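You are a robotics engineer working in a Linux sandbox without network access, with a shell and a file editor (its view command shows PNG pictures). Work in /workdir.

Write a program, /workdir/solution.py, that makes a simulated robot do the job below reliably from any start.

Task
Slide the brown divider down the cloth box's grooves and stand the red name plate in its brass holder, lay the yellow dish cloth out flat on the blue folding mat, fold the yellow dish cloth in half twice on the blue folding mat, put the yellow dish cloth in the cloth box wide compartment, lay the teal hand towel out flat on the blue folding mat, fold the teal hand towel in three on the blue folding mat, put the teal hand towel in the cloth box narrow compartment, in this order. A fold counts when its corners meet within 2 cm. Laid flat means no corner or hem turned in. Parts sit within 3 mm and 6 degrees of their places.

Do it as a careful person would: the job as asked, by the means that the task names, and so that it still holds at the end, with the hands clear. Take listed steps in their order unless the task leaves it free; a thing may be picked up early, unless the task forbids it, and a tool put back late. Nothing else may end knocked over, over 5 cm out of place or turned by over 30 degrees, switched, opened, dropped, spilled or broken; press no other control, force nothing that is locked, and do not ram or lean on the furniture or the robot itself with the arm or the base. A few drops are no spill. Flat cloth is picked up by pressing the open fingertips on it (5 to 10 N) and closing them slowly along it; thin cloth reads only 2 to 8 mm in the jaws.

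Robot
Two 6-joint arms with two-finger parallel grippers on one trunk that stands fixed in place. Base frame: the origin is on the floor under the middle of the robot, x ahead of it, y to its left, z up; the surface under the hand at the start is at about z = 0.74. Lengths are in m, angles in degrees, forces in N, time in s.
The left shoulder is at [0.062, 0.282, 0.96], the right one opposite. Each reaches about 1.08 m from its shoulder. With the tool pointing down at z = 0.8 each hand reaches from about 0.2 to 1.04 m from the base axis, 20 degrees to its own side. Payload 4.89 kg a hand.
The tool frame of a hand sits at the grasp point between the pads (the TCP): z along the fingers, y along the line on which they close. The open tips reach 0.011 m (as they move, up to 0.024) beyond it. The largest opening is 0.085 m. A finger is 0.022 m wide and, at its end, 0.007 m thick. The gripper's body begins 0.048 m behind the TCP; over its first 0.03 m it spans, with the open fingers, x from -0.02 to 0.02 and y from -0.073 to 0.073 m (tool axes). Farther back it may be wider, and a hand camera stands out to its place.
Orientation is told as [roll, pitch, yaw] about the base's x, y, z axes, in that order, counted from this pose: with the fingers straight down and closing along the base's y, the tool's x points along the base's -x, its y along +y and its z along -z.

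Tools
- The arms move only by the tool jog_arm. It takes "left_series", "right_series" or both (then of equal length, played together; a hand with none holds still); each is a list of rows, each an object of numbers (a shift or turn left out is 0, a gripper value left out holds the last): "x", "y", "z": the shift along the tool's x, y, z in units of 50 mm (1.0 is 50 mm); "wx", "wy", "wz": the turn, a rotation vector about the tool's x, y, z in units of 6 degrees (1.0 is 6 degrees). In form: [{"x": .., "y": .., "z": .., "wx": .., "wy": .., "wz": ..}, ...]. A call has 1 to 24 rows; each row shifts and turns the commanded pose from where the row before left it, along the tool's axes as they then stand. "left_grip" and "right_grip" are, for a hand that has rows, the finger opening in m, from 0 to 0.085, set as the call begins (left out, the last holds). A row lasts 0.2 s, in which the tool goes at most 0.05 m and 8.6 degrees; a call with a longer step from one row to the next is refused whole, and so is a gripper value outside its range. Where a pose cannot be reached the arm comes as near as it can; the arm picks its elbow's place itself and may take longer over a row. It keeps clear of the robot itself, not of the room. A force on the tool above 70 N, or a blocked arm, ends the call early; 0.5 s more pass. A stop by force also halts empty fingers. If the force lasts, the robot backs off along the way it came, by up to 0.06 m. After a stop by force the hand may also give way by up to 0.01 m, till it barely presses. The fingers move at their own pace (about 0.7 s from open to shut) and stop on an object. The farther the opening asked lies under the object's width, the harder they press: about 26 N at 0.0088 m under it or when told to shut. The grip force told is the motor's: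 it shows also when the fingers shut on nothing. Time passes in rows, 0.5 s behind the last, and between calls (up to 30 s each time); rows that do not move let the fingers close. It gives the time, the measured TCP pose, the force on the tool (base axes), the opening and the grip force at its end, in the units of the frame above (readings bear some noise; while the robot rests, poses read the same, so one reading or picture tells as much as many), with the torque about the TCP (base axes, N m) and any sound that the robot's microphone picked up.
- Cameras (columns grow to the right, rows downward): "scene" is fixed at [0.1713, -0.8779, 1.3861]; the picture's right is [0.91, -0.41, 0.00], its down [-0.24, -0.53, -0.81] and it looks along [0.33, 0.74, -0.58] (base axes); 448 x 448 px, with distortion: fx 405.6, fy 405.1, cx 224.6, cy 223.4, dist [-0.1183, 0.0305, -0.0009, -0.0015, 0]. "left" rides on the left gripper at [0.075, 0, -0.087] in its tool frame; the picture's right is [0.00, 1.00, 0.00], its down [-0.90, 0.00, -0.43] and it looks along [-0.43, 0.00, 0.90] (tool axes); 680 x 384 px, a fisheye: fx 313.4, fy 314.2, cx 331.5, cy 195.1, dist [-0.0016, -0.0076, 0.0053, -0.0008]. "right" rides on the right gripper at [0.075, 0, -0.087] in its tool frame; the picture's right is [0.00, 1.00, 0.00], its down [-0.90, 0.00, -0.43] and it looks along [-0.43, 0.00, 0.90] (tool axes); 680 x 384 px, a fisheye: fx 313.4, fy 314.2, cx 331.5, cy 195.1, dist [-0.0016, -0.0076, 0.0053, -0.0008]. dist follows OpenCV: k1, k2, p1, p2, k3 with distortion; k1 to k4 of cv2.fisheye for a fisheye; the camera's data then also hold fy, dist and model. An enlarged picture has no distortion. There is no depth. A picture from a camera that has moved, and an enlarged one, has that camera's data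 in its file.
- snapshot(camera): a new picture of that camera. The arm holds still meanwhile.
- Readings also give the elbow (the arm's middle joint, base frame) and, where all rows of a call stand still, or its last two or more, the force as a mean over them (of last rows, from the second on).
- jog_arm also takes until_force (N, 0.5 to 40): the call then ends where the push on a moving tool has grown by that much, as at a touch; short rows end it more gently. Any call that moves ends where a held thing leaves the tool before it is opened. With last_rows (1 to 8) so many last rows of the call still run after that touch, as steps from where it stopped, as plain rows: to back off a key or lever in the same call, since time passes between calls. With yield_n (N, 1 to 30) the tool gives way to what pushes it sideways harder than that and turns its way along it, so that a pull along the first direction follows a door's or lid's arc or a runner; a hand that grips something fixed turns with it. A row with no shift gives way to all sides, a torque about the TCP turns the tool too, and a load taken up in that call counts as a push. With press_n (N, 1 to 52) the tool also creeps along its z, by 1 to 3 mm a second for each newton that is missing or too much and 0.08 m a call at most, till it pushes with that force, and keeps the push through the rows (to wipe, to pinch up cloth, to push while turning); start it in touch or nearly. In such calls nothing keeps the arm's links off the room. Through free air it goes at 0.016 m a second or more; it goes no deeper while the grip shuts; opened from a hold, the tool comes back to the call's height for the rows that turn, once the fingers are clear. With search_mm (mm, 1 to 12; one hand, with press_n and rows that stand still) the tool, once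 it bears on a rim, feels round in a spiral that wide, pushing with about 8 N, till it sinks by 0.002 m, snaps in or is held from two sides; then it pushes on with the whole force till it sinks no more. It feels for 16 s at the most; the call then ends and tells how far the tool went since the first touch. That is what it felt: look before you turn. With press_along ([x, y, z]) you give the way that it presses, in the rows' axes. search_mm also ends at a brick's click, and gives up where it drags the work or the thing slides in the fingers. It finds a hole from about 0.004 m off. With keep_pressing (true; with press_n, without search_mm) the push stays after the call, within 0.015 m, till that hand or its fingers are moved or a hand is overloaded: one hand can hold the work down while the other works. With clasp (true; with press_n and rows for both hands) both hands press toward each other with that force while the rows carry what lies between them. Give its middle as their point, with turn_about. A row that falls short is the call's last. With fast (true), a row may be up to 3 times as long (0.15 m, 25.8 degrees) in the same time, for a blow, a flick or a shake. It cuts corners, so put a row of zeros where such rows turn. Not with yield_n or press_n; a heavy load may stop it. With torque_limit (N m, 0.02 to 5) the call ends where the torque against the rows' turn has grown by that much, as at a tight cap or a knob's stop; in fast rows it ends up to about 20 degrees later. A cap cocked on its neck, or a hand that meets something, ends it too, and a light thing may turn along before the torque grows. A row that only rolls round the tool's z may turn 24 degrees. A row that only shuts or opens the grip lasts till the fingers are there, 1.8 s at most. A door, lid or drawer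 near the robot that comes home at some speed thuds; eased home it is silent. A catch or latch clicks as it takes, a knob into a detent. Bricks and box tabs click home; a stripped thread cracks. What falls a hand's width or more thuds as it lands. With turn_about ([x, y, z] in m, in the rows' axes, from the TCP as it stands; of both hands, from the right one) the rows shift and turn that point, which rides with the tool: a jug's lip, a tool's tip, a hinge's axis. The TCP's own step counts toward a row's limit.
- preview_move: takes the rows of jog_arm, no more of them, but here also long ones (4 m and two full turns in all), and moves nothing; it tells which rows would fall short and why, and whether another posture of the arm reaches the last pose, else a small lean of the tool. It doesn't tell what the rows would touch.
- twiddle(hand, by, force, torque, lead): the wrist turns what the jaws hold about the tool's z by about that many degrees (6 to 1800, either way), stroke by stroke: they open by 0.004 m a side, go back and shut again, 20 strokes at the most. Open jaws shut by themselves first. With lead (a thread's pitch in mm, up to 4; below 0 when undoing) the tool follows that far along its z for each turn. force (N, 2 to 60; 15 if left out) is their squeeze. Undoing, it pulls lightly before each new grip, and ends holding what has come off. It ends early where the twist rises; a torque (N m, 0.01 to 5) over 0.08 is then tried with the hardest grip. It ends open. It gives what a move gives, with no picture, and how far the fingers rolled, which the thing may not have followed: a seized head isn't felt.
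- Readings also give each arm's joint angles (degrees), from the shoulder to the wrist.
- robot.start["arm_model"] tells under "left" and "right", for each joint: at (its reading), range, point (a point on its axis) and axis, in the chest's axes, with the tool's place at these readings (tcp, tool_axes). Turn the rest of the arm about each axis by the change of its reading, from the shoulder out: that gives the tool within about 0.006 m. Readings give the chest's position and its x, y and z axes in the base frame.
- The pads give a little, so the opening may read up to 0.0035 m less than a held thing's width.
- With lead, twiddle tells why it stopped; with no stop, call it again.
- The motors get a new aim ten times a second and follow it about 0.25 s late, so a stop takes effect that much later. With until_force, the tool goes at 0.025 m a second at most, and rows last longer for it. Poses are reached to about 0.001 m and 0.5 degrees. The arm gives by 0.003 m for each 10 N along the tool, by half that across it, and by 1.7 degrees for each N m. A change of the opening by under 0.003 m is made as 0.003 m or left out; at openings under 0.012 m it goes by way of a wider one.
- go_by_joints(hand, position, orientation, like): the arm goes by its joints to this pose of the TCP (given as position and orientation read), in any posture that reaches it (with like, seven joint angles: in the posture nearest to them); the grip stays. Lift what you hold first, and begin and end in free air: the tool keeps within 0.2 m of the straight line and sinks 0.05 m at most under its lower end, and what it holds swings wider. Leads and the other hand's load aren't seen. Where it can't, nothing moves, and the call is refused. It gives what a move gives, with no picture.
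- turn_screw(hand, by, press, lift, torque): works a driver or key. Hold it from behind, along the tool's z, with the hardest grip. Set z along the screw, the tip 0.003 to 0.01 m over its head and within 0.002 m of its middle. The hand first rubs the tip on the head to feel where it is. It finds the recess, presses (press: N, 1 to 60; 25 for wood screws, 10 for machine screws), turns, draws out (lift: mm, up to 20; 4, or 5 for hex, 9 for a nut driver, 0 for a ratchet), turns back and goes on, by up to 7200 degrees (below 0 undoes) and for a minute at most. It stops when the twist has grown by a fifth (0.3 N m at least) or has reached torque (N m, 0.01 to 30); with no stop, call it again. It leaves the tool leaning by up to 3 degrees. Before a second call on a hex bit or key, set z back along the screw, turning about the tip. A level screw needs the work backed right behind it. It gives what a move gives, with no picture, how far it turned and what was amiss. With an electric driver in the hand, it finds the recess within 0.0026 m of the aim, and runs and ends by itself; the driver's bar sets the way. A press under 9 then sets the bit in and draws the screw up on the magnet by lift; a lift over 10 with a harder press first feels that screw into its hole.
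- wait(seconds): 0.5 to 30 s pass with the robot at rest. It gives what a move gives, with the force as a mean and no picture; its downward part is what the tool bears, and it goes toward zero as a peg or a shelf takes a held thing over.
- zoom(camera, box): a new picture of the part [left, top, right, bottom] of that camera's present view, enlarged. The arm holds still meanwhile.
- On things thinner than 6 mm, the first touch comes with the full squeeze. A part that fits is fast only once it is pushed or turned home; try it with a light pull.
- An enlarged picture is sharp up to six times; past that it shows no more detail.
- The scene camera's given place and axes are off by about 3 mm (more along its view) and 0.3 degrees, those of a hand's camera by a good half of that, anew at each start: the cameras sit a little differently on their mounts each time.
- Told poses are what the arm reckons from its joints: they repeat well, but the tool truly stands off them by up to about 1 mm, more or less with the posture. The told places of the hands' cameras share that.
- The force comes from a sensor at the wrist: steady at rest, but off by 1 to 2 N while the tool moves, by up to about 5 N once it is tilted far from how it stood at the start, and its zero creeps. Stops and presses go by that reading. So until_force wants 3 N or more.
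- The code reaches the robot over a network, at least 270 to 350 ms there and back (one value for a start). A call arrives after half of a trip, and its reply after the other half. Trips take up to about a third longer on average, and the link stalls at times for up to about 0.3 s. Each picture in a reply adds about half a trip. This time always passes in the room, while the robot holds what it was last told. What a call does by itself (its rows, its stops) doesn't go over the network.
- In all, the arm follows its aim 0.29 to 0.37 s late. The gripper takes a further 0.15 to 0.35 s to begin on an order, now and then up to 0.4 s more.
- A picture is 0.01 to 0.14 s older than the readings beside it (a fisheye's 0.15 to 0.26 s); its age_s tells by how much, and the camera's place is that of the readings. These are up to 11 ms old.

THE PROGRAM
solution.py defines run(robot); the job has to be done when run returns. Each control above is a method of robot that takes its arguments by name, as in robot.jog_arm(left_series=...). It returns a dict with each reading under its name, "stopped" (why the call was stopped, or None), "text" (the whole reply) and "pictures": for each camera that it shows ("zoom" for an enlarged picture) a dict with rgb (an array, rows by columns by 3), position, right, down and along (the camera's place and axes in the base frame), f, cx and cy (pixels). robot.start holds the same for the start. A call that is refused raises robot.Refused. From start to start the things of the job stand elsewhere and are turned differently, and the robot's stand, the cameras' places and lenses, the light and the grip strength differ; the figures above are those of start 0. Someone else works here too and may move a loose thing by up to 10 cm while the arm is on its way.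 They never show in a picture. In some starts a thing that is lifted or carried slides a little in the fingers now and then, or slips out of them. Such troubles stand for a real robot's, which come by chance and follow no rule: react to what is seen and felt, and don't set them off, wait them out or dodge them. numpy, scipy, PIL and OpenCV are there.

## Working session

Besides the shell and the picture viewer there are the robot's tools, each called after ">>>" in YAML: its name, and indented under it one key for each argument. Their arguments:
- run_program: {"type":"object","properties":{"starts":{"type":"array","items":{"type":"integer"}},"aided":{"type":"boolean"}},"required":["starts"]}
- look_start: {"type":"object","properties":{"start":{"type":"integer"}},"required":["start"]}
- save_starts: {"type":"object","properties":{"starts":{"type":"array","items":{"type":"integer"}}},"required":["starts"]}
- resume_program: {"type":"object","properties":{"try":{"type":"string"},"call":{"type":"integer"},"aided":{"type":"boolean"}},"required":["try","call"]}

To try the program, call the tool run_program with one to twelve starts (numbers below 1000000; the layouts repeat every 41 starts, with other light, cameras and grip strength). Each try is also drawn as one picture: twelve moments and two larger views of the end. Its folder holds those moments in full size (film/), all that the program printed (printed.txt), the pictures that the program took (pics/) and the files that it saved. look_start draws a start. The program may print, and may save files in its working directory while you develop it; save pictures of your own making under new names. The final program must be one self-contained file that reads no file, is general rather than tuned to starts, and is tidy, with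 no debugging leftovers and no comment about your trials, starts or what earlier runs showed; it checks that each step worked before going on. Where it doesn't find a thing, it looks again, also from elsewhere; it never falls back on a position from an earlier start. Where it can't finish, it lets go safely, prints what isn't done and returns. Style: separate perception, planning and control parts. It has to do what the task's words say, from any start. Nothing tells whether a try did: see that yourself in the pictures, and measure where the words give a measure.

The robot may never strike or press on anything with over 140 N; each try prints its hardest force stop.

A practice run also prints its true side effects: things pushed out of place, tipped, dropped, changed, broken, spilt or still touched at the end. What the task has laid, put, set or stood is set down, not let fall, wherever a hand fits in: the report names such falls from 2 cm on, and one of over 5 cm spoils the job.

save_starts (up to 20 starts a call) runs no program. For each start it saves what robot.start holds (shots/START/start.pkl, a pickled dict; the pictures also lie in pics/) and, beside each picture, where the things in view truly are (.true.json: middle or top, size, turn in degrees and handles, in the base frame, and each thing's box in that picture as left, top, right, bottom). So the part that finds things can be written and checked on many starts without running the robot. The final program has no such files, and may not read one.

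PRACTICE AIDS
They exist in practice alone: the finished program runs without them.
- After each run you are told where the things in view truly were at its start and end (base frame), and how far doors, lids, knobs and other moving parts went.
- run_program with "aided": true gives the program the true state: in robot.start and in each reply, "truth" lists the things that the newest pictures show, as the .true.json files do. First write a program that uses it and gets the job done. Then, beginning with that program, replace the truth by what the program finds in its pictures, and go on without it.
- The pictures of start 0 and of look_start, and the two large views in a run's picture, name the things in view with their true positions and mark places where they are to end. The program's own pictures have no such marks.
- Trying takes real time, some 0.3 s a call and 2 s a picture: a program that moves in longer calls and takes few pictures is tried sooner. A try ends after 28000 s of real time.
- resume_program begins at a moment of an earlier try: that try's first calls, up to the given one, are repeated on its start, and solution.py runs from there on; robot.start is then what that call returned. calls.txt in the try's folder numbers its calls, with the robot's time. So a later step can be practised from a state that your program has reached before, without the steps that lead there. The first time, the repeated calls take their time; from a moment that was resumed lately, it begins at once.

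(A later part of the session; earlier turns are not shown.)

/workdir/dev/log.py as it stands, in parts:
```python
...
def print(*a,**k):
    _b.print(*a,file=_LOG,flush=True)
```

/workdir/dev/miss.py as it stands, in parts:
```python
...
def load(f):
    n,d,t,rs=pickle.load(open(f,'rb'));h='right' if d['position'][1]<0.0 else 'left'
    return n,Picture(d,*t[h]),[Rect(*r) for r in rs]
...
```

View /tmp/m.png

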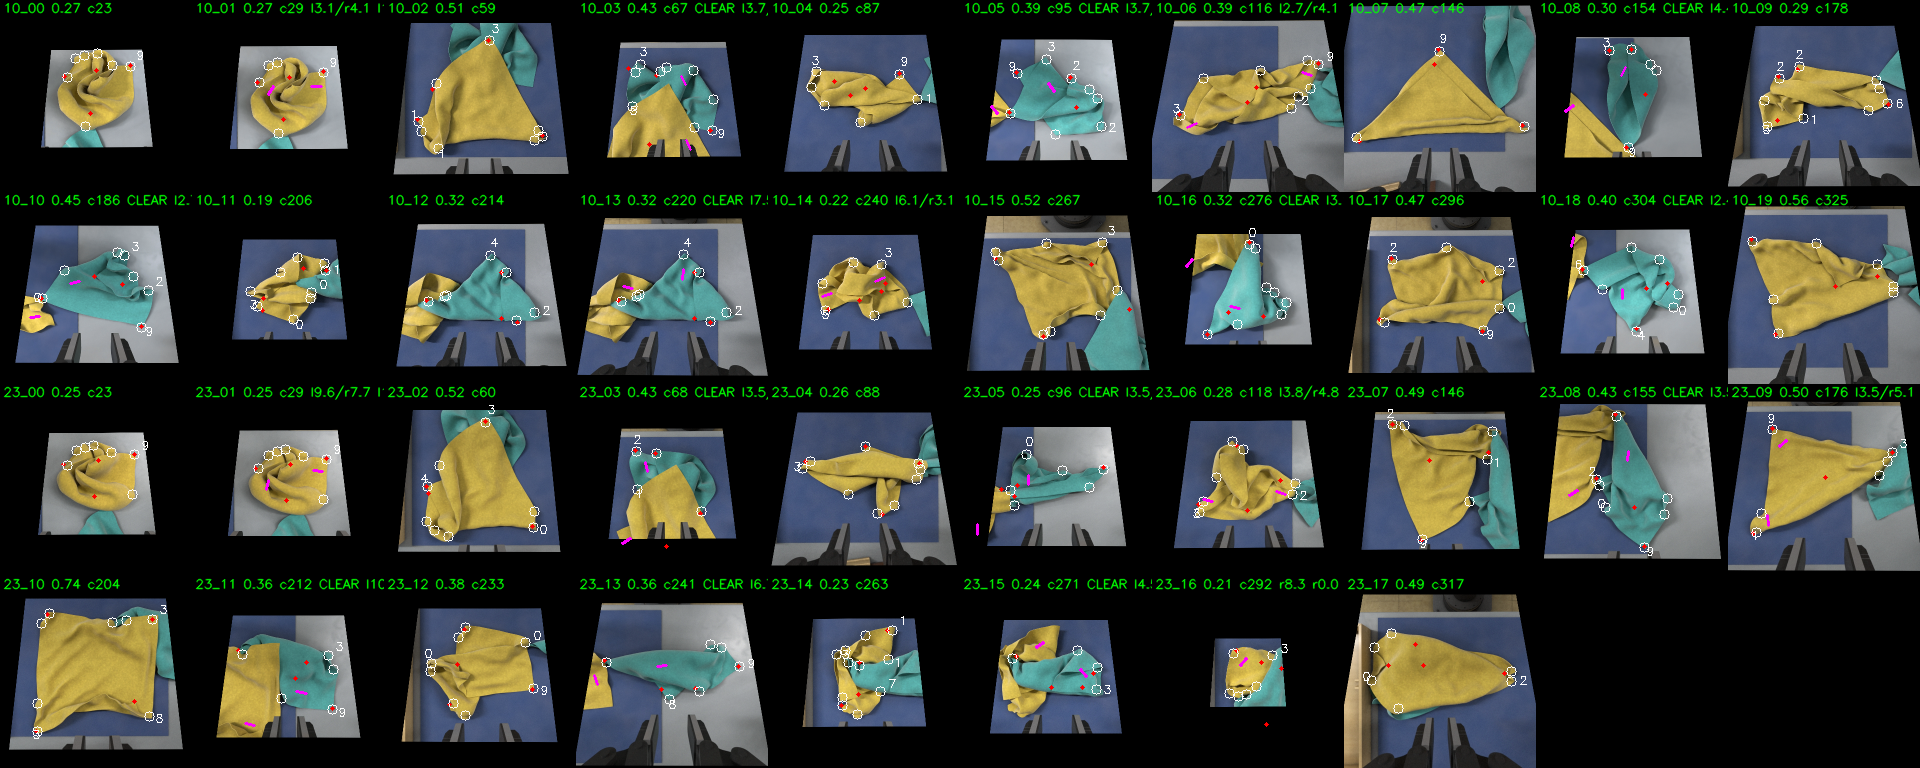

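```bash
cd /workdir; python3 - <<'E'
import json,glob,pickle,numpy as np,re,collections
seen=collections.defaultdict(list)
for d in glob.glob('runs/*_start*'):
    s=int(d.split('start')[1])%41
    fs=sorted(glob.glob(d+'/look_0[0-3].pkl'))
    if len(fs)>1:
        try:
            c=''.join(pickle.load(open(f,'rb'))['cloth'][0] for f in fs);seen[s].append(d[5:8]+c)
        except Exception: pass
rows=[]
for s in range(41):
    T={}
    for f in glob.glob(f'shots/{s}/pics/*.true.json'):
        j=json.load(open(f));j=j if isinstance(j,list) else j.get('things',j)
        for t in j: T[t['name']]=t
    y,t=T.get('yellow dish cloth'),T.get('teal hand towel')
    if not y or not t: print(s,'missing');continue
    if s==0: print(y.keys())
    key=[k for k in y if k in('middle','position','centre','center','top','at')][0]
    c=np.array(t['own_corners']);m=np.array(y[key])
    k=np.argmin(np.linalg.norm(c[:,:2]-m[:2],axis=1))
    rows.append((round(1000*np.linalg.norm(c[k,:2]-m[:2])),s,round(c[k,2]*1000-740),sorted(seen[s])[-6:]))
for r in sorted(rows): print(*r)
E
grep -n -i -E "force|stopp" runs/079_start10/log.txt runs/079_start23/log.txt | grep -v until_force | cut -c1-420; grep -n -A32 "NOTE CLEAR" runs/079_start10/log.txt | grep "#" | awk 'NR<=60' | cut -c1-300 | grep -v grip
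```

```text
dict_keys(['name', 'centre', 'corners', 'top_z', 'own_corners', 'lies_open', 'box'])
83 23 3 ['063yyyt', '075yyyt', '076yyyt', '077yyyt', '079yyyt']
89 7 1 ['072yyyy', '073yyyy', '073yyyy', '074tttt', '074yyyy', '077yyyy']
89 11 3 ['020tttt', '021yyyy', '063yyyy', '068yyyy']
91 10 4 ['030yyyy', '031yyyy', '079yyyt']
93 2 2 ['020yyyy', '021yyyy', '030yyyy', '031yyyy', '068yyyy', '079yyyy']
93 24 4 []
94 15 4 ['030yyyy', '031yyyy', '079yyyy']
95 32 1 ['020yyyy', '021yyyy']
107 9 3 ['030yyyy', '031yyyy', '073yyyy', '074tttt']
110 13 3 ['020tttt', '021yyyy', '063yyyy']
111 37 3 ['075yyyy', '076yyyy', '077yyyy']
116 34 1 []
118 4 1 ['020yyyy', '021yyyy', '063yyyy', '068yyyy']
119 39 5 ['075yyyy', '076yyyy', '077yyyy']
121 1 2 ['068tttt', '072tttt', '073tttt', '074tttt', '074tttt', '079yyyy']
121 6 1 ['020tttt', '021yyyy', '063yyyy', '076yyyy', '077yyyy']
124 0 1 ['068yyyy', '072yyy', '072yyyy', '073yyyy', '073yyyy', '074yyyy']
125 5 2 ['031tttt', '068tttt', '069tttt', '072tttt', '073tttt', '079yyyy']
126 26 1 []
128 12 3 ['030tttt', '031tttt', '079yyyy']
129 3 1 ['031tttt', '073yyyy', '074yyyy', '076yyyy', '077yyyy', '078yyy']
132 21 1 ['063yyyy', '068tttt', '072tt', '073tttt', '074tttt']
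135 16 1 ['030tttt', '031tttt', '072tttt', '074tttt', '079yyyy']
142 18 2 ['063yyyy', '068tttt']
142 31 1 ['075yyyy']
142 33 2 ['075yyyy', '076yyyy']
147 36 2 ['075yyyy', '076yyyy', '077yyyy']
150 27 2 []
155 14 1 ['020yyyy', '021yyyy', '063yyyy']
157 17 1 ['074yyyy', '075yyyy', '076yyyy', '077yyyy', '077yyyy', '079yyyy']
158 35 1 ['075yyyy', '076yyyy', '077yyyy', '079yyyy']
158 40 1 ['075yyyy']
160 8 1 ['030tttt', '031tttt', '079yyyy']
164 20 1 ['063yyyy', '068tttt', '079yyyy']
169 22 1 ['072yyyy', '073yyyy', '074tttt', '074yyyy', '077yyyy', '077yyyy']
173 19 1 ['075yyyy', '076yyyy']
176 25 1 []
177 30 1 ['075yyyy', '076yyyy']
179 38 1 ['075yyyy', '076yyyy']
190 29 2 []
194 28 1 []
runs/079_start10/log.txt:158:  #105 jog 2 rows real 11.2 clock 200.0 {} ('l', [0.5822, 0.1623, 0.8908], 40.8, [5.1, 0.5], [-1.0, 0.0, -1.7], 0.0024, 34.4, -0.01) ('r', [0.6216, -0.1593, 0.8911], 37.3, [-5.0, -0.7], [0.2, -0.6, -0.6], 0.0, 28.1, 0.09) stopped in row 2 (right hand): the held thing left the tool; the commanded pose is now the measured one 
runs/079_start10/log.txt:312:  #196 jog 7 rows real 22.5 clock 380.0 {} ('l', [0.6003, 0.1966, 0.7827], -79.9, [0.1, -0.4], [-0.6, 0.0, -0.8], 0.0007, 0.0, 0.02) ('r', [0.622, -0.2516, 0.7839], 98.0, [0.0, 0.4], [-0.1, -0.5, -0.5], 0.002, 6.4, 0.1) stopped in row 7 (left hand): the held thing left the tool; the commanded pose is now the measured one 
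runs/079_start10/log.txt:366:  #230 jog 7 rows real 12.8 clock 437.6 {} ('l', [0.6007, 0.1925, 0.7826], -5.6, [0.2, -0.0], [-0.6, 0.1, -0.7], 0.0037, 6.6, -0.03) ('r', [0.6213, -0.2475, 0.7827], 76.1, [-0.0, 0.2], [-0.5, -0.7, -0.2], 0.0, 0.1, 0.1) stopped in row 7 (right hand): the held thing left the tool; the commanded pose is now the measured one 
runs/079_start10/log.txt:447:  #279 jog 2 rows real 10.6 clock 546.5 {'left_grip': 0.037375, 'right_grip': 0.035875, 'press_n': 5.0} ('l', [0.7246, -0.0096, 0.7457], -101.2, [1.4, -0.3], [-0.5, 0.0, 2.2], 0.036, 0.4, 0.1) ('r', [0.6184, -0.1021, 0.7421], -42.5, [1.0, 1.1], [0.3, 0.1, 0.7], 0.0364, 0.1, 0.05) stopped in row 2 (right hand): the held thing left the tool; the commanded pose is now the measured one 
runs/079_start10/log.txt:510:  #315 jog 7 rows real 6.5 clock 616.0 {} ('l', [0.6226, 0.1304, 0.8829], 2.7, [2.2, 1.9], [-0.3, 0.4, -0.8], 0.0024, 34.8, -0.03) ('r', [0.5818, -0.148, 0.8822], -8.5, [-0.2, -2.4], [-1.0, -0.6, 0.2], 0.0, 28.6, 0.14) stopped in row 3 (right hand): the force on the tool passed its limit at 86 N (the readings are from after the stop); the commanded pose is now the measured one ['stops so 
runs/079_start23/log.txt:160:  #108 jog 7 rows real 11.9 clock 214.3 {} ('l', [0.596, 0.1532, 0.8183], -1.3, [-1.3, 3.1], [0.2, -12.1, -0.3], 0.0032, 18.3, -0.42) ('r', [0.6304, -0.2081, 0.8179], 0.1, [1.7, -2.2], [-1.3, 14.6, 0.3], 0.0038, 26.5, 0.2) stopped in row 7 (left hand): the force on the tool passed its limit at 70 N (the readings are from after the stop); the commanded pose is now the measured one ['stops 
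runs/079_start23/log.txt:162:  #109 jog 4 rows real 13.0 clock 216.3 {} ('l', [0.5972, 0.1948, 0.7555], 0.4, [-0.7, -1.3], [0.1, -0.5, 1.2], 0.0029, 26.0, 0.0) ('r', [0.6206, -0.2538, 0.7555], -0.4, [0.5, 0.8], [-0.2, 0.2, 0.2], 0.0, 22.1, -0.01) stopped in row 4 (right hand): the held thing left the tool; the commanded pose is now the measured one ['stops so far: 1, the hardest at 70 N']
runs/079_start23/log.txt:408:  #253 jog 6 rows real 7.9 clock 521.2 {} ('l', [0.5909, 0.1557, 0.8419], -84.7, [0.4, -0.2], [0.1, -0.1, 0.6], 0.0006, 0.1, 0.02) ('r', [0.6163, -0.2087, 0.8418], 15.0, [-0.0, -0.0], [0.2, 0.1, 0.4], 0.0026, 26.7, -0.01) stopped in row 3 (left hand): the held thing left the tool; the commanded pose is now the measured one ['stops so far: 1, the hardest at 70 N']
runs/079_start23/log.txt:456:  #282 jog 8 rows real 19.4 clock 578.1 {} ('l', [0.5962, 0.1901, 0.7825], -137.8, [0.2, 0.5], [0.7, -0.4, 0.8], 0.0, 21.8, 0.07) ('r', [0.6193, -0.2501, 0.7816], -53.6, [-0.1, -0.2], [0.3, 0.8, -0.2], 0.0019, 26.6, -0.1) stopped in row 8 (left hand): the held thing left the tool; the commanded pose is now the measured one ['stops so far: 1, the hardest at 70 N']
95-  #69 jog 5 rows real 10.4 clock 130.0 {'press_n': 5.0} ('l', [0.5153, -0.0696, 0.7444], 23.7, [-11.5, -3.9], [-1.4, 0.1, 4.3], 0.0459, 0.1, -0.09) ('r', [0.6614, -0.0591, 0.743], 26.6, [10.2, 6.2], [1.2, -1.1, 6.6], 0.0439, 1.0, 0.05)  
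108-  #75 jog 5 rows real 16.0 clock 145.9 {} ('l', [0.5213, -0.0853, 0.8377], 23.7, [-10.9, -5.0], [0.0, -0.2, -0.7], 0.0027, 35.5, 0.02) ('r', [0.6703, -0.0746, 0.8399], 26.3, [10.5, 5.5], [0.0, -0.4, -1.0], 0.0024, 8.2, 0.01)  
110-  #76 jog 7 rows real 13.4 clock 148.2 {} ('l', [0.5604, 0.0531, 0.8928], 23.9, [0.9, 0.3], [-0.2, -0.2, -1.3], 0.0027, 34.8, 0.02) ('r', [0.6456, -0.1596, 0.8916], 26.5, [-1.7, -0.9], [-0.5, -0.3, -0.2], 0.0024, 8.0, 0.04)  
112-  #77 jog 8 rows real 14.2 clock 150.8 {} ('l', [0.5991, 0.1919, 0.7808], 24.2, [7.9, 3.8], [-0.3, -5.3, -0.5], 0.0027, 34.2, -0.02) ('r', [0.6205, -0.246, 0.7819], 26.7, [-8.9, -4.6], [-0.4, 3.9, -0.2], 0.0027, 9.6, 0.17)  
114-  #78 jog 2 rows real 7.0 clock 152.1 {} ('l', [0.6005, 0.193, 0.7555], 24.1, [8.0, 3.7], [0.3, -5.8, 2.1], 0.0027, 34.6, -0.06) ('r', [0.6214, -0.2477, 0.7543], 26.6, [-8.8, -4.4], [-0.4, 5.0, 0.6], 0.0031, 10.4, 0.13)  
118-  #80 jog 10 rows real 6.7 clock 157.4 {} ('l', [0.4187, 0.1718, 0.9993], 0.1, [0.2, -0.1], [-0.4, -0.7, -0.4], 0.0299, 0.0, 0.1) ('r', [0.7119, -0.1457, 1.1385], -0.4, [9.1, 0.3], [0.1, -0.7, -0.3], 0.0299, 0.0, 0.1)  
120-  #82 jog 6 rows real 2.6 clock 160.1 {} ('l', [0.4188, 0.1709, 1.0], 0.1, [0.2, -0.1], [0.0, -0.6, -0.8], 0.0299, 0.1, 0.09) ('r', [0.6692, -0.1183, 0.8932], 0.0, [10.9, -0.0], [-0.1, -0.7, -0.1], 0.0299, 0.1, 0.1)  
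122-  #84 jog 2 rows real 2.0 clock 161.9 {} ('l', [0.4193, 0.1707, 1.0], -0.4, [-0.2, 0.0], [-0.3, -0.4, -1.0], 0.0299, 0.1, 0.07) ('r', [0.6594, -0.172, 0.8968], -0.0, [7.7, -0.1], [0.3, -0.2, -0.5], 0.0299, 0.1, 0.03)  
124-  #86 jog 2 rows real 1.5 clock 163.8 {} ('l', [0.4193, 0.171, 0.9999], 0.2, [-0.1, -0.0], [-0.3, 0.1, -1.0], 0.0299, 0.1, -0.01) ('r', [0.6377, -0.1237, 0.9055], -0.1, [-0.3, 0.1], [-0.1, -0.6, -0.1], 0.0299, 0.1, 0.12)  
141-  #97 jog 5 rows real 8.8 clock 181.5 {'press_n': 5.0} ('l', [0.554, 0.1083, 0.7396], 39.2, [1.9, 3.2], [-1.4, -0.5, 4.7], 0.0459, 0.7, 0.02) ('r', [0.6051, -0.0209, 0.7425], 37.9, [-3.4, -1.4], [-2.0, -1.5, 5.9], 0.0445, 1.4, -0.04)  
154-  #103 jog 5 rows real 11.4 clock 196.8 {} ('l', [0.5651, 0.0954, 0.8389], 39.2, [2.7, 2.6], [0.3, -2.3, -1.5], 0.0037, 7.7, -0.05) ('r', [0.6173, -0.0353, 0.8392], 37.7, [-2.4, -2.0], [-1.6, 1.8, -0.8], 0.0031, 12.2, 0.06)  
156-  #104 jog 5 rows real 12.9 clock 198.8 {} ('l', [0.5822, 0.1274, 0.8939], 38.1, [4.6, 7.0], [4.5, -51.9, -1.0], 0.0037, 34.4, -1.34) ('r', [0.6146, -0.1236, 0.8928], 38.3, [-4.5, -7.1], [-5.8, 50.6, -0.3], 0.0037, 35.2, 1.4)  
158-  #105 jog 2 rows real 11.2 clock 200.0 {} ('l', [0.5822, 0.1623, 0.8908], 40.8, [5.1, 0.5], [-1.0, 0.0, -1.7], 0.0024, 34.4, -0.01) ('r', [0.6216, -0.1593, 0.8911], 37.3, [-5.0, -0.7], [0.2, -0.6, -0.6], 0.0, 28.1, 0.09) stopped in row 2 (right hand): the held thing left the tool; the commanded
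160-  #106 jog 6 rows real 11.2 clock 202.1 {} ('l', [0.6002, 0.1929, 0.7819], 39.3, [4.7, 3.9], [-0.5, 0.0, -0.5], 0.0024, 34.7, 0.0) ('r', [0.6204, -0.2475, 0.782], 37.7, [-5.0, -3.7], [0.0, -0.6, 0.1], 0.0, 28.1, 0.09)  
162-  #107 jog 2 rows real 6.5 clock 203.5 {} ('l', [0.5993, 0.1931, 0.7543], 39.3, [4.7, 3.9], [-0.5, -0.3, 0.7], 0.0024, 34.6, 0.08) ('r', [0.6213, -0.2474, 0.7544], 38.2, [-4.5, -3.8], [0.0, -0.3, 0.2], 0.0, 28.0, 0.05)  
166-  #109 jog 10 rows real 9.5 clock 208.2 {} ('l', [0.4187, 0.17, 0.9989], 0.0, [-0.3, -0.2], [0.3, -0.2, -1.2], 0.0303, 0.0, 0.05) ('r', [0.6477, -0.1208, 1.138], -0.2, [8.7, 0.4], [0.5, -0.4, -0.9], 0.0299, 0.0, 0.06)  
168-  #111 jog 6 rows real 2.7 clock 210.9 {} ('l', [0.4191, 0.1708, 0.9999], 0.1, [-0.1, -0.2], [-0.1, -0.3, -0.9], 0.0303, 0.0, 0.07) ('r', [0.6604, -0.0102, 0.8961], -0.1, [11.2, -0.0], [0.2, -1.1, -0.3], 0.0299, 0.1, 0.16)  
170-  #113 jog 2 rows real 1.8 clock 212.9 {} ('l', [0.4189, 0.1711, 1.0], 0.0, [0.5, 0.3], [-0.2, -0.1, -1.0], 0.0303, 0.1, 0.02) ('r', [0.6509, -0.0652, 0.8987], -0.0, [7.5, -0.2], [0.2, -0.3, -0.5], 0.0299, 0.0, 0.05)  
241-  #156 jog 5 rows real 6.8 clock 304.9 {'press_n': 5.0} ('l', [0.5176, 0.0164, 0.7469], -23.1, [-0.3, -0.7], [0.5, -0.3, 2.0], 0.0459, 0.2, 0.08) ('r', [0.5938, -0.1002, 0.7419], 127.3, [-0.7, -0.7], [-0.3, -0.5, 6.0], 0.0445, 0.2, 0.18)  
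243-  #157 jog 3 rows real 6.5 clock 306.5 {'press_n': 5.0} ('l', [0.5176, 0.0166, 0.7451], -23.0, [-0.3, -0.7], [-0.2, 0.0, 2.7], 0.0459, 0.2, 0.12) ('r', [0.594, -0.1001, 0.7419], 127.3, [-0.7, -0.6], [-0.6, -1.1, 5.2], 0.0445, 0.9, 0.22)  
245-  #158 jog 3 rows real 7.1 clock 308.1 {'press_n': 5.0} ('l', [0.5176, 0.0166, 0.7447], -23.0, [-0.4, -0.8], [0.1, 0.3, 4.2], 0.0462, 1.3, 0.11) ('r', [0.5939, -0.1002, 0.7419], 127.3, [-0.7, -0.5], [-0.6, -0.9, 5.0], 0.0445, 1.1, 0.18)  
258-  #164 jog 5 rows real 10.7 clock 319.7 {} ('l', [0.5234, 0.034, 0.8394], -23.2, [0.2, -0.4], [0.5, 0.4, -0.9], 0.0044, 34.6, -0.02) ('r', [0.6074, -0.0898, 0.8388], 127.1, [0.0, -0.4], [-0.5, -0.6, -0.1], 0.0027, 35.2, 0.1)  
260-  #165 jog 5 rows real 9.3 clock 321.7 {} ('l', [0.5618, 0.1129, 0.8918], -23.3, [0.3, -0.0], [0.1, -0.3, -0.6], 0.0044, 35.0, 0.07) ('r', [0.6149, -0.1684, 0.8922], 127.2, [-0.1, 0.1], [-0.2, -0.6, -0.2], 0.0027, 34.5, 0.1)  
262-  #166 jog 6 rows real 12.0 clock 323.9 {} ('l', [0.6001, 0.18, 0.7821], -24.5, [-0.2, 1.7], [-0.2, -36.4, -1.5], 0.0054, 34.4, -0.53) ('r', [0.6199, -0.2346, 0.7831], 127.4, [-0.0, -2.3], [-0.9, 35.7, 1.0], 0.0027, 34.4, 1.03)  
264-  #167 jog 1 rows real 7.3 clock 325.0 {} ('l', [0.5999, 0.1905, 0.782], -23.6, [-0.3, 0.6], [0.5, -42.3, -2.4], 0.0061, 34.6, -0.54) ('r', [0.6207, -0.2452, 0.7821], 127.2, [0.2, -0.6], [-0.9, 42.1, 0.9], 0.0027, 35.3, 1.13)  
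266-  #168 jog 2 rows real 7.8 clock 326.4 {} ('l', [0.6006, 0.1982, 0.7553], -22.6, [0.2, -0.5], [0.4, -29.8, 1.8], 0.0054, 34.9, -0.57) ('r', [0.6213, -0.2531, 0.7545], 126.9, [-0.2, 1.0], [-0.6, 29.3, 1.6], 0.0027, 34.6, 0.84)  
270-  #170 jog 20 rows real 9.0 clock 334.6 {} ('l', [0.4196, 0.1874, 0.9988], 0.2, [0.1, 0.1], [-0.2, -0.2, -0.8], 0.0296, 0.0, 0.06) ('r', [0.7186, -0.1191, 1.1396], -0.0, [6.9, -0.1], [-0.5, -0.9, -0.7], 0.0296, 0.2, 0.11)  
295-  #188 jog 5 rows real 7.9 clock 360.2 {'press_n': 5.0} ('l', [0.5623, 0.0461, 0.7406], -79.7, [-1.2, -0.0], [-1.2, -0.3, 5.0], 0.0459, 0.7, 0.14) ('r', [0.6765, -0.04, 0.7413], 98.0, [1.0, -0.1], [-0.8, -1.1, 4.1], 0.0439, 1.0, 0.11)  
308-  #194 jog 5 rows real 15.6 clock 375.8 {} ('l', [0.5794, 0.0508, 0.8399], -79.7, [0.3, -0.3], [-0.5, 0.5, -1.0], 0.0027, 6.9, -0.07) ('r', [0.6579, -0.0426, 0.8392], 97.9, [-0.0, -0.0], [-0.5, -1.0, -0.6], 0.002, 5.5, 0.15)  
310-  #195 jog 5 rows real 17.9 clock 377.8 {} ('l', [0.5896, 0.1181, 0.8918], -79.8, [0.0, 0.5], [1.0, -10.7, -1.1], 0.0027, 6.5, -0.11) ('r', [0.6388, -0.1411, 0.891], 98.5, [0.1, -0.8], [-2.6, 9.5, 0.2], 0.002, 6.1, 0.39)  
312-  #196 jog 7 rows real 22.5 clock 380.0 {} ('l', [0.6003, 0.1966, 0.7827], -79.9, [0.1, -0.4], [-0.6, 0.0, -0.8], 0.0007, 0.0, 0.02) ('r', [0.622, -0.2516, 0.7839], 98.0, [0.0, 0.4], [-0.1, -0.5, -0.5], 0.002, 6.4, 0.1) stopped in row 7 (left hand): the held thing left the tool; the commanded po
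314-  #197 jog 2 rows real 9.0 clock 381.4 {} ('l', [0.5995, 0.1926, 0.754], -79.8, [0.1, 0.0], [-0.1, 0.3, -1.1], 0.0007, 0.0, -0.04) ('r', [0.6204, -0.2471, 0.754], 98.0, [-0.0, 0.1], [-0.3, 0.0, -0.1], 0.002, 6.2, 0.02)  
```

```bash
cd /workdir && wc -l src/*.py && cat src/42_job_cloth.py src/50_run.py
```

```text
   190 src/00_head.py
   134 src/10_camera.py
    57 src/11_edges.py
    53 src/12_mat.py
   183 src/13_parts.py
   246 src/16_cloth.py
   227 src/20_plan_arm.py
   116 src/22_plan_parts.py
   370 src/26_plan_cloth.py
   142 src/30_control.py
    78 src/31_part_hands.py
   145 src/32_cloth_hands.py
    90 src/40_bench.py
    88 src/41_job_parts.py
   271 src/42_job_cloth.py
    25 src/50_run.py
  2415 total

FOLD_TOLERANCES = (0.016, 0.017, 0.018, 0.02, 0.02, 0.02)     # of one attempt after another
MOST_LIFTS = 20


class ClothJob:
    """Lays one cloth flat, folds it and stows it, looking at it after every move."""
    cloth = wide = parts = None
    pinch_mark = 0.0          # what the dent that stowing leaves in the outline may add to its corner gap

    def __init__(self, bench, waiting=None):
        self.bench, self.rig, self.mat, self.waiting = bench, bench.rig, bench.mat, waiting
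        self.hands = ClothHands(bench.rig)
        self.site = Rect(bench.mat.world([0.0, -0.004]), np.full(2, self.cloth.side), bench.mat.yaw)
        self.shape = self.neighbour = None
        self.hem_way = self.loose_way = self.site.axes[0]     # where the top hem and the loose corners of a fold lie
        self.tolerance, self.lifts = 0.0, 0

    def finish(self):
        self.look(self.mat.world([0.08, 0.25]))
        for attempt, self.tolerance in enumerate(FOLD_TOLERANCES):
            if attempt:
                self.begin_anew()
            self.flatten()
            if self.fold() and self.stow():
                return
        raise StepFailed(f"the {self.cloth.name} does not lie neatly folded in its compartment")

    def look(self, likely=None):
        bench = self.bench
        self.shape = bench.find_cloth(self.cloth, self.site.centre if likely is None else likely)
        self.neighbour = spot_cloth(self.waiting, bench.overview, self.mat, bench.box) if self.waiting else None

    def assign(self, tracks):
        return assign_hands(tracks, self.rig.parking, self.rig.obstacles)

    def handle(self, tracks, speed, **pinching):
        """Pinch the cloth, follow the tracks and let go. Tells whether that worked; None if out of reach."""
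        path = self.assign(tracks)
        if path is None:
            return None
        path = self.hands.pinch(path, **pinching)
        if path and self.hands.lay(path, speed):
            return True
        self.hands.put_down(self.mat)
        return False

    # Laying flat

    def flatten(self):
        tried, areas, near_misses = [], [0.0, 0.0], 0
        for self.lifts in range(self.lifts, MOST_LIFTS):
            if self.lies_smooth() if near_misses < 4 else self.lies_flat(0.013):
                return
            self.clear_site()
            areas.append(self.shape.area / self.cloth.side ** 2)
            near_misses += areas[-1] > 0.92
            stuck = areas[-1] < 0.55 and max(areas[-2:]) < areas[-3] + 0.03
            if stuck:
                areas = [0.0, 0.0]
            tried = self.lift_and_lay(tried, stuck)
            self.look()
            self.smooth()
        if not self.lies_flat(0.013):
            raise StepFailed(f"the {self.cloth.name} does not lie flat")

    def lies_smooth(self):
        """Whether the cloth lies flat with its far corners, which end on top of the fold, well down."""
        sheet = self.shape.sheet
        return self.lies_flat(0.01) and max(map(self.shape.rise, sheet.ends(sheet.side_facing(self.site.axes[0])))) < 0.0075

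    def lies_flat(self, longest_flap):
        return (self.shape.area > 0.95 * self.cloth.side ** 2 and self.mat.overhang(self.shape.outline).max() < 0.004
                and all(length < longest_flap for length, _, _ in turned_in_flaps(self.cloth, self.shape)))

    def clear_site(self):
        """Move the cloth that waits its turn off the site; where the two cling together, draw them apart."""
        for _ in range(3):
            if self.neighbour is None or self.site.overhang(self.neighbour).min() > 0.0:
                return
            intruder = self.bench.find_cloth(self.waiting, self.neighbour.mean(axis=0))
            choices = [[track] for track in clearing_tracks(self.waiting, intruder, self.shape, self.mat.world([0.12, 0.42]))]
            if outside(intruder.outline, self.shape.outline[::3]).min() < 0.008:
                choices = parting_pairs(clearing_tracks(self.waiting, intruder, self.shape, self.mat.world([-0.02, 0.32])),
                                        clearing_tracks(self.cloth, self.shape, intruder, self.mat.world([0.0, -0.12]))) + choices
            path = next(filter(None, map(self.assign, choices)), None)
            if not path:
                return
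            self.hands.drag(path)
            self.look(self.shape.centre)

    def lift_and_lay(self, tried, one_handed):
        """Lift the cloth by the most promising pinches not yet tried, and lay it down again."""
        for pinches in lifting_options(self.cloth, self.shape, one_handed, self.neighbour):
            if any(len(old) == len(pinches) and all(min(distance(p.point, q.point) for q in old) < 0.015 for p in pinches)
                   for old in tried):
                continue
            laid = self.draw_out(pinches[0]) if len(pinches) == 1 else self.spread(pinches)
            if laid is not None:
                return [] if laid else tried + [pinches]
        raise StepFailed(f"the {self.cloth.name} offers no edge to take it by")

    def draw_out(self, pinch):
        return self.handle([dragging_track(self.cloth, pinch, self.site)], 0.2, force=CREEP_FORCE if pinch.one_sided else PINCH_FORCE)

    def spread(self, pinches):
        """Hang the cloth between both hands and lay it down turned over. Tells whether that worked; None if out of reach."""
        hands, path = self.hands, self.assign(hanging_tracks(self.cloth, pinches, self.site))
        if path is None:
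            return None
        path = hands.pinch(path, dig=True)
        if path and hands.carry(path) and hands.stretch(1.41 * self.cloth.side):
            laying = laying_path(self.cloth, pinches, {hand: self.rig.pose(hand) for hand in HANDS}, self.site)
            if hands.lay(laying, 0.17):
                return True
        hands.put_down(self.mat)
        return False

    def smooth(self):
        """Lay down the corners that stand up on a nearly flat cloth, and draw its wrinkles out."""
        tried, rounds = [], 0
        while rounds < 2 and self.shape.area > 0.945 * self.cloth.side ** 2 and not self.lies_flat(0.009):
            sheet = self.shape.sheet
            ears = [ear for ear in sheet.corners[sheet.corner_dents > 0.009] if all(distance(ear, place) > 0.07 for place in tried)]
            flaps = [flap for flap in turned_in_flaps(self.cloth, self.shape)
                     if flap[0] < 0.03 and any(distance(ear, flap[1]) < 0.04 for ear in ears)]
            if flaps:
                tried.append(flaps[0][1])
                moved = self.lay_down(smoothing_track(self.cloth, *flaps[0]))
            else:
                rounds += 1
                moved = sheet.corner_dents.max() < 0.013 and sum(self.stroke([track]) for track in tautening_strokes(self.cloth, sheet))
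            if moved:
                self.look()

    def lay_down(self, track):
        """Clasp a flap that stands up and lay it down. Tells whether that was within reach."""
        path = self.assign([track])
        if not path or not self.rig.travel(path[0], grip=CLASP_OPENING):
            return False
        self.hands.uncurl(path, most=0.003)
        return True

    def stroke(self, tracks):
        """Stroke the cloth. Tells whether that was within reach."""
        path = tracks and self.assign(tracks)
        if path:
            self.hands.stroke(path)
        return bool(path)

    # Folding and stowing

    def fold(self):
        raise NotImplementedError

    def is_folded(self, parts, leeway=0.0):
        return corner_gap(self.cloth, self.shape, parts) < self.tolerance + leeway

    def stow(self):
        """Tells whether the cloth ends folded in its compartment."""
        for _ in range(3):
            if self.put_in(compartment(self.bench.find_box(), self.wide)):
                space = compartment(self.bench.find_box(), self.wide)
                self.look(space.centre)
                self.square_up(space)
                return (self.is_folded(self.parts, self.pinch_mark) and self.corners_are_down()
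                        and space.overhang(self.shape.outline).max() < 0.003)
            self.look()
            if not self.is_folded(self.parts, self.pinch_mark / 2):
                break
        return False

    def put_in(self, space):
        """Take the folded cloth into that space. Tells whether it got there."""
        raise NotImplementedError

    def square_up(self, space):
        """Set right what has shifted in the folded cloth, which lies in that space."""
        raise NotImplementedError

    def corners_are_down(self):
        return True

    def begin_anew(self):
        if self.shape.area < MOSTLY_OPEN * self.cloth.side ** 2:
            self.unfold()
        elif self.lies_smooth():
            self.lift_and_lay([], one_handed=False)
            self.look()
        self.smooth()

    def unfold(self):
        """Undo a poor fold by lifting the cloth by its top layer."""
        if self.shape.sheet.side_dents.max() < 0.015:
            opened = self.spread(opening_pinches(self.cloth, self.shape, self.hem_way, self.loose_way))
            if opened is not None:
                self.look(None if opened else self.shape.centre)
            if opened:
                return
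        for turn in range(4):
            drawn = self.draw_out(unfolding_pinches(self.cloth, self.shape, self.loose_way)[turn])
            if drawn is not None:
                self.look(None if drawn else self.shape.centre)
            if drawn:
                return


class DishClothJob(ClothJob):
    cloth, wide, parts, pinch_mark = DISH_CLOTH, True, (2, 2), 0.022

    def fold(self):
        """Tells whether the cloth ends folded in half twice."""
        ahead, left = self.site.axes
        way = left if self.assign(self.flip_tracks(left, 1)) else -left
        self.hem_way, self.loose_way = way, way - ahead
        for _ in range(2):
            if self.lies_flat(0.013):
                self.flip(way, layers=1)
        for end in (-ahead, ahead, -ahead):
            if self.is_folded((1, 2), 0.02):
                self.loose_way = way + end
                self.flip(end, layers=2)
        self.square_up(self.site)
        return self.is_folded(self.parts, 0.008) and self.corners_are_down() and self.shape.loft < self.tolerance + 0.01

    def flip_tracks(self, way, layers):
        return flipping(self.cloth, self.shape, self.shape.sheet.side_facing(-way), layers, self.loose_way)

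    def flip(self, way, layers):
        """Lay a side of the cloth that way onto the opposite one."""
        if self.handle(self.flip_tracks(way, layers), 0.15, least=ONE_PLY if layers == 1 else DOUBLE_RIDGE):
            self.hem_way = way
        self.look()

    def put_in(self, space):
        tracks = drawing_in(self.shape.sheet, self.shape.sheet.side_facing(-self.hem_way), space)
        if not self.handle(tracks, 0.1, least=FOUR_PLIES):
            return False
        turn = bearing(space.axes[1]) - bearing(self.hem_way)
        self.hem_way, self.loose_way = turned(self.hem_way, turn), turned(self.loose_way, turn)
        return True

    def square_up(self, space):
        for _ in range(2):
            if self.is_folded(self.parts, 0.02) and not self.corners_are_down():
                if self.lay_down(topping_track(self.cloth, self.shape, self.hem_way, self.loose_way)):
                    self.look(space.centre)

    def corners_are_down(self):
        return self.shape.peak(self.shape.sheet.corner_toward(self.loose_way)) < self.tolerance + 0.0035


class HandTowelJob(ClothJob):
    cloth, wide, parts, pinch_mark = HAND_TOWEL, False, (1, 3), 0.008

    def fold(self):
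        """Tells whether the towel ends folded in three."""
        for _ in range(2):
            if self.lies_flat(0.013):
                sheet = self.shape.sheet
                self.handle(pleating(self.cloth, sheet, sheet.side_facing(self.site.axes[0])), 0.12, force=PINCH_FORCE)
                self.look()
        return self.is_folded(self.parts)

    def put_in(self, space):
        return self.handle(lifting_in(self.shape.sheet, space), 0.1, least=TWO_PLIES)

    def square_up(self, space):
        for _ in range(2):
            if self.stroke(squaring_strokes(self.cloth, self.shape.sheet, space)):
                self.look(space.centre)

def withdraw(bench):
    """Set down whatever is still held, and take the hands clear."""
    if bench.mat is not None:
        ClothHands(bench.rig).put_down(bench.mat)
    bench.rig.travel({}, grip=WIDE_OPEN)


def run(robot):
    bench = Bench(Rig(robot))
    steps = [("sliding the brown divider down its grooves", lambda: PartJob(bench, DIVIDER).fit()),
             ("standing the red name plate in its holder", lambda: PartJob(bench, NAME_PLATE).fit()),
             ("folding and stowing the yellow dish cloth", lambda: DishClothJob(bench, waiting=HAND_TOWEL).finish()),
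             ("folding and stowing the teal hand towel", lambda: HandTowelJob(bench).finish())]
    try:
        bench.survey()
        while steps:
            steps[0][1]()
            print("Done:", steps.pop(0)[0])
    except (StepFailed, robot.Refused) as trouble:
        print(f"Stopped: {trouble}. Not done: " + "; ".join(name for name, _ in steps))
    try:
        withdraw(bench)
    except robot.Refused as trouble:
        print(f"The hands could not be taken clear: {trouble}")
```

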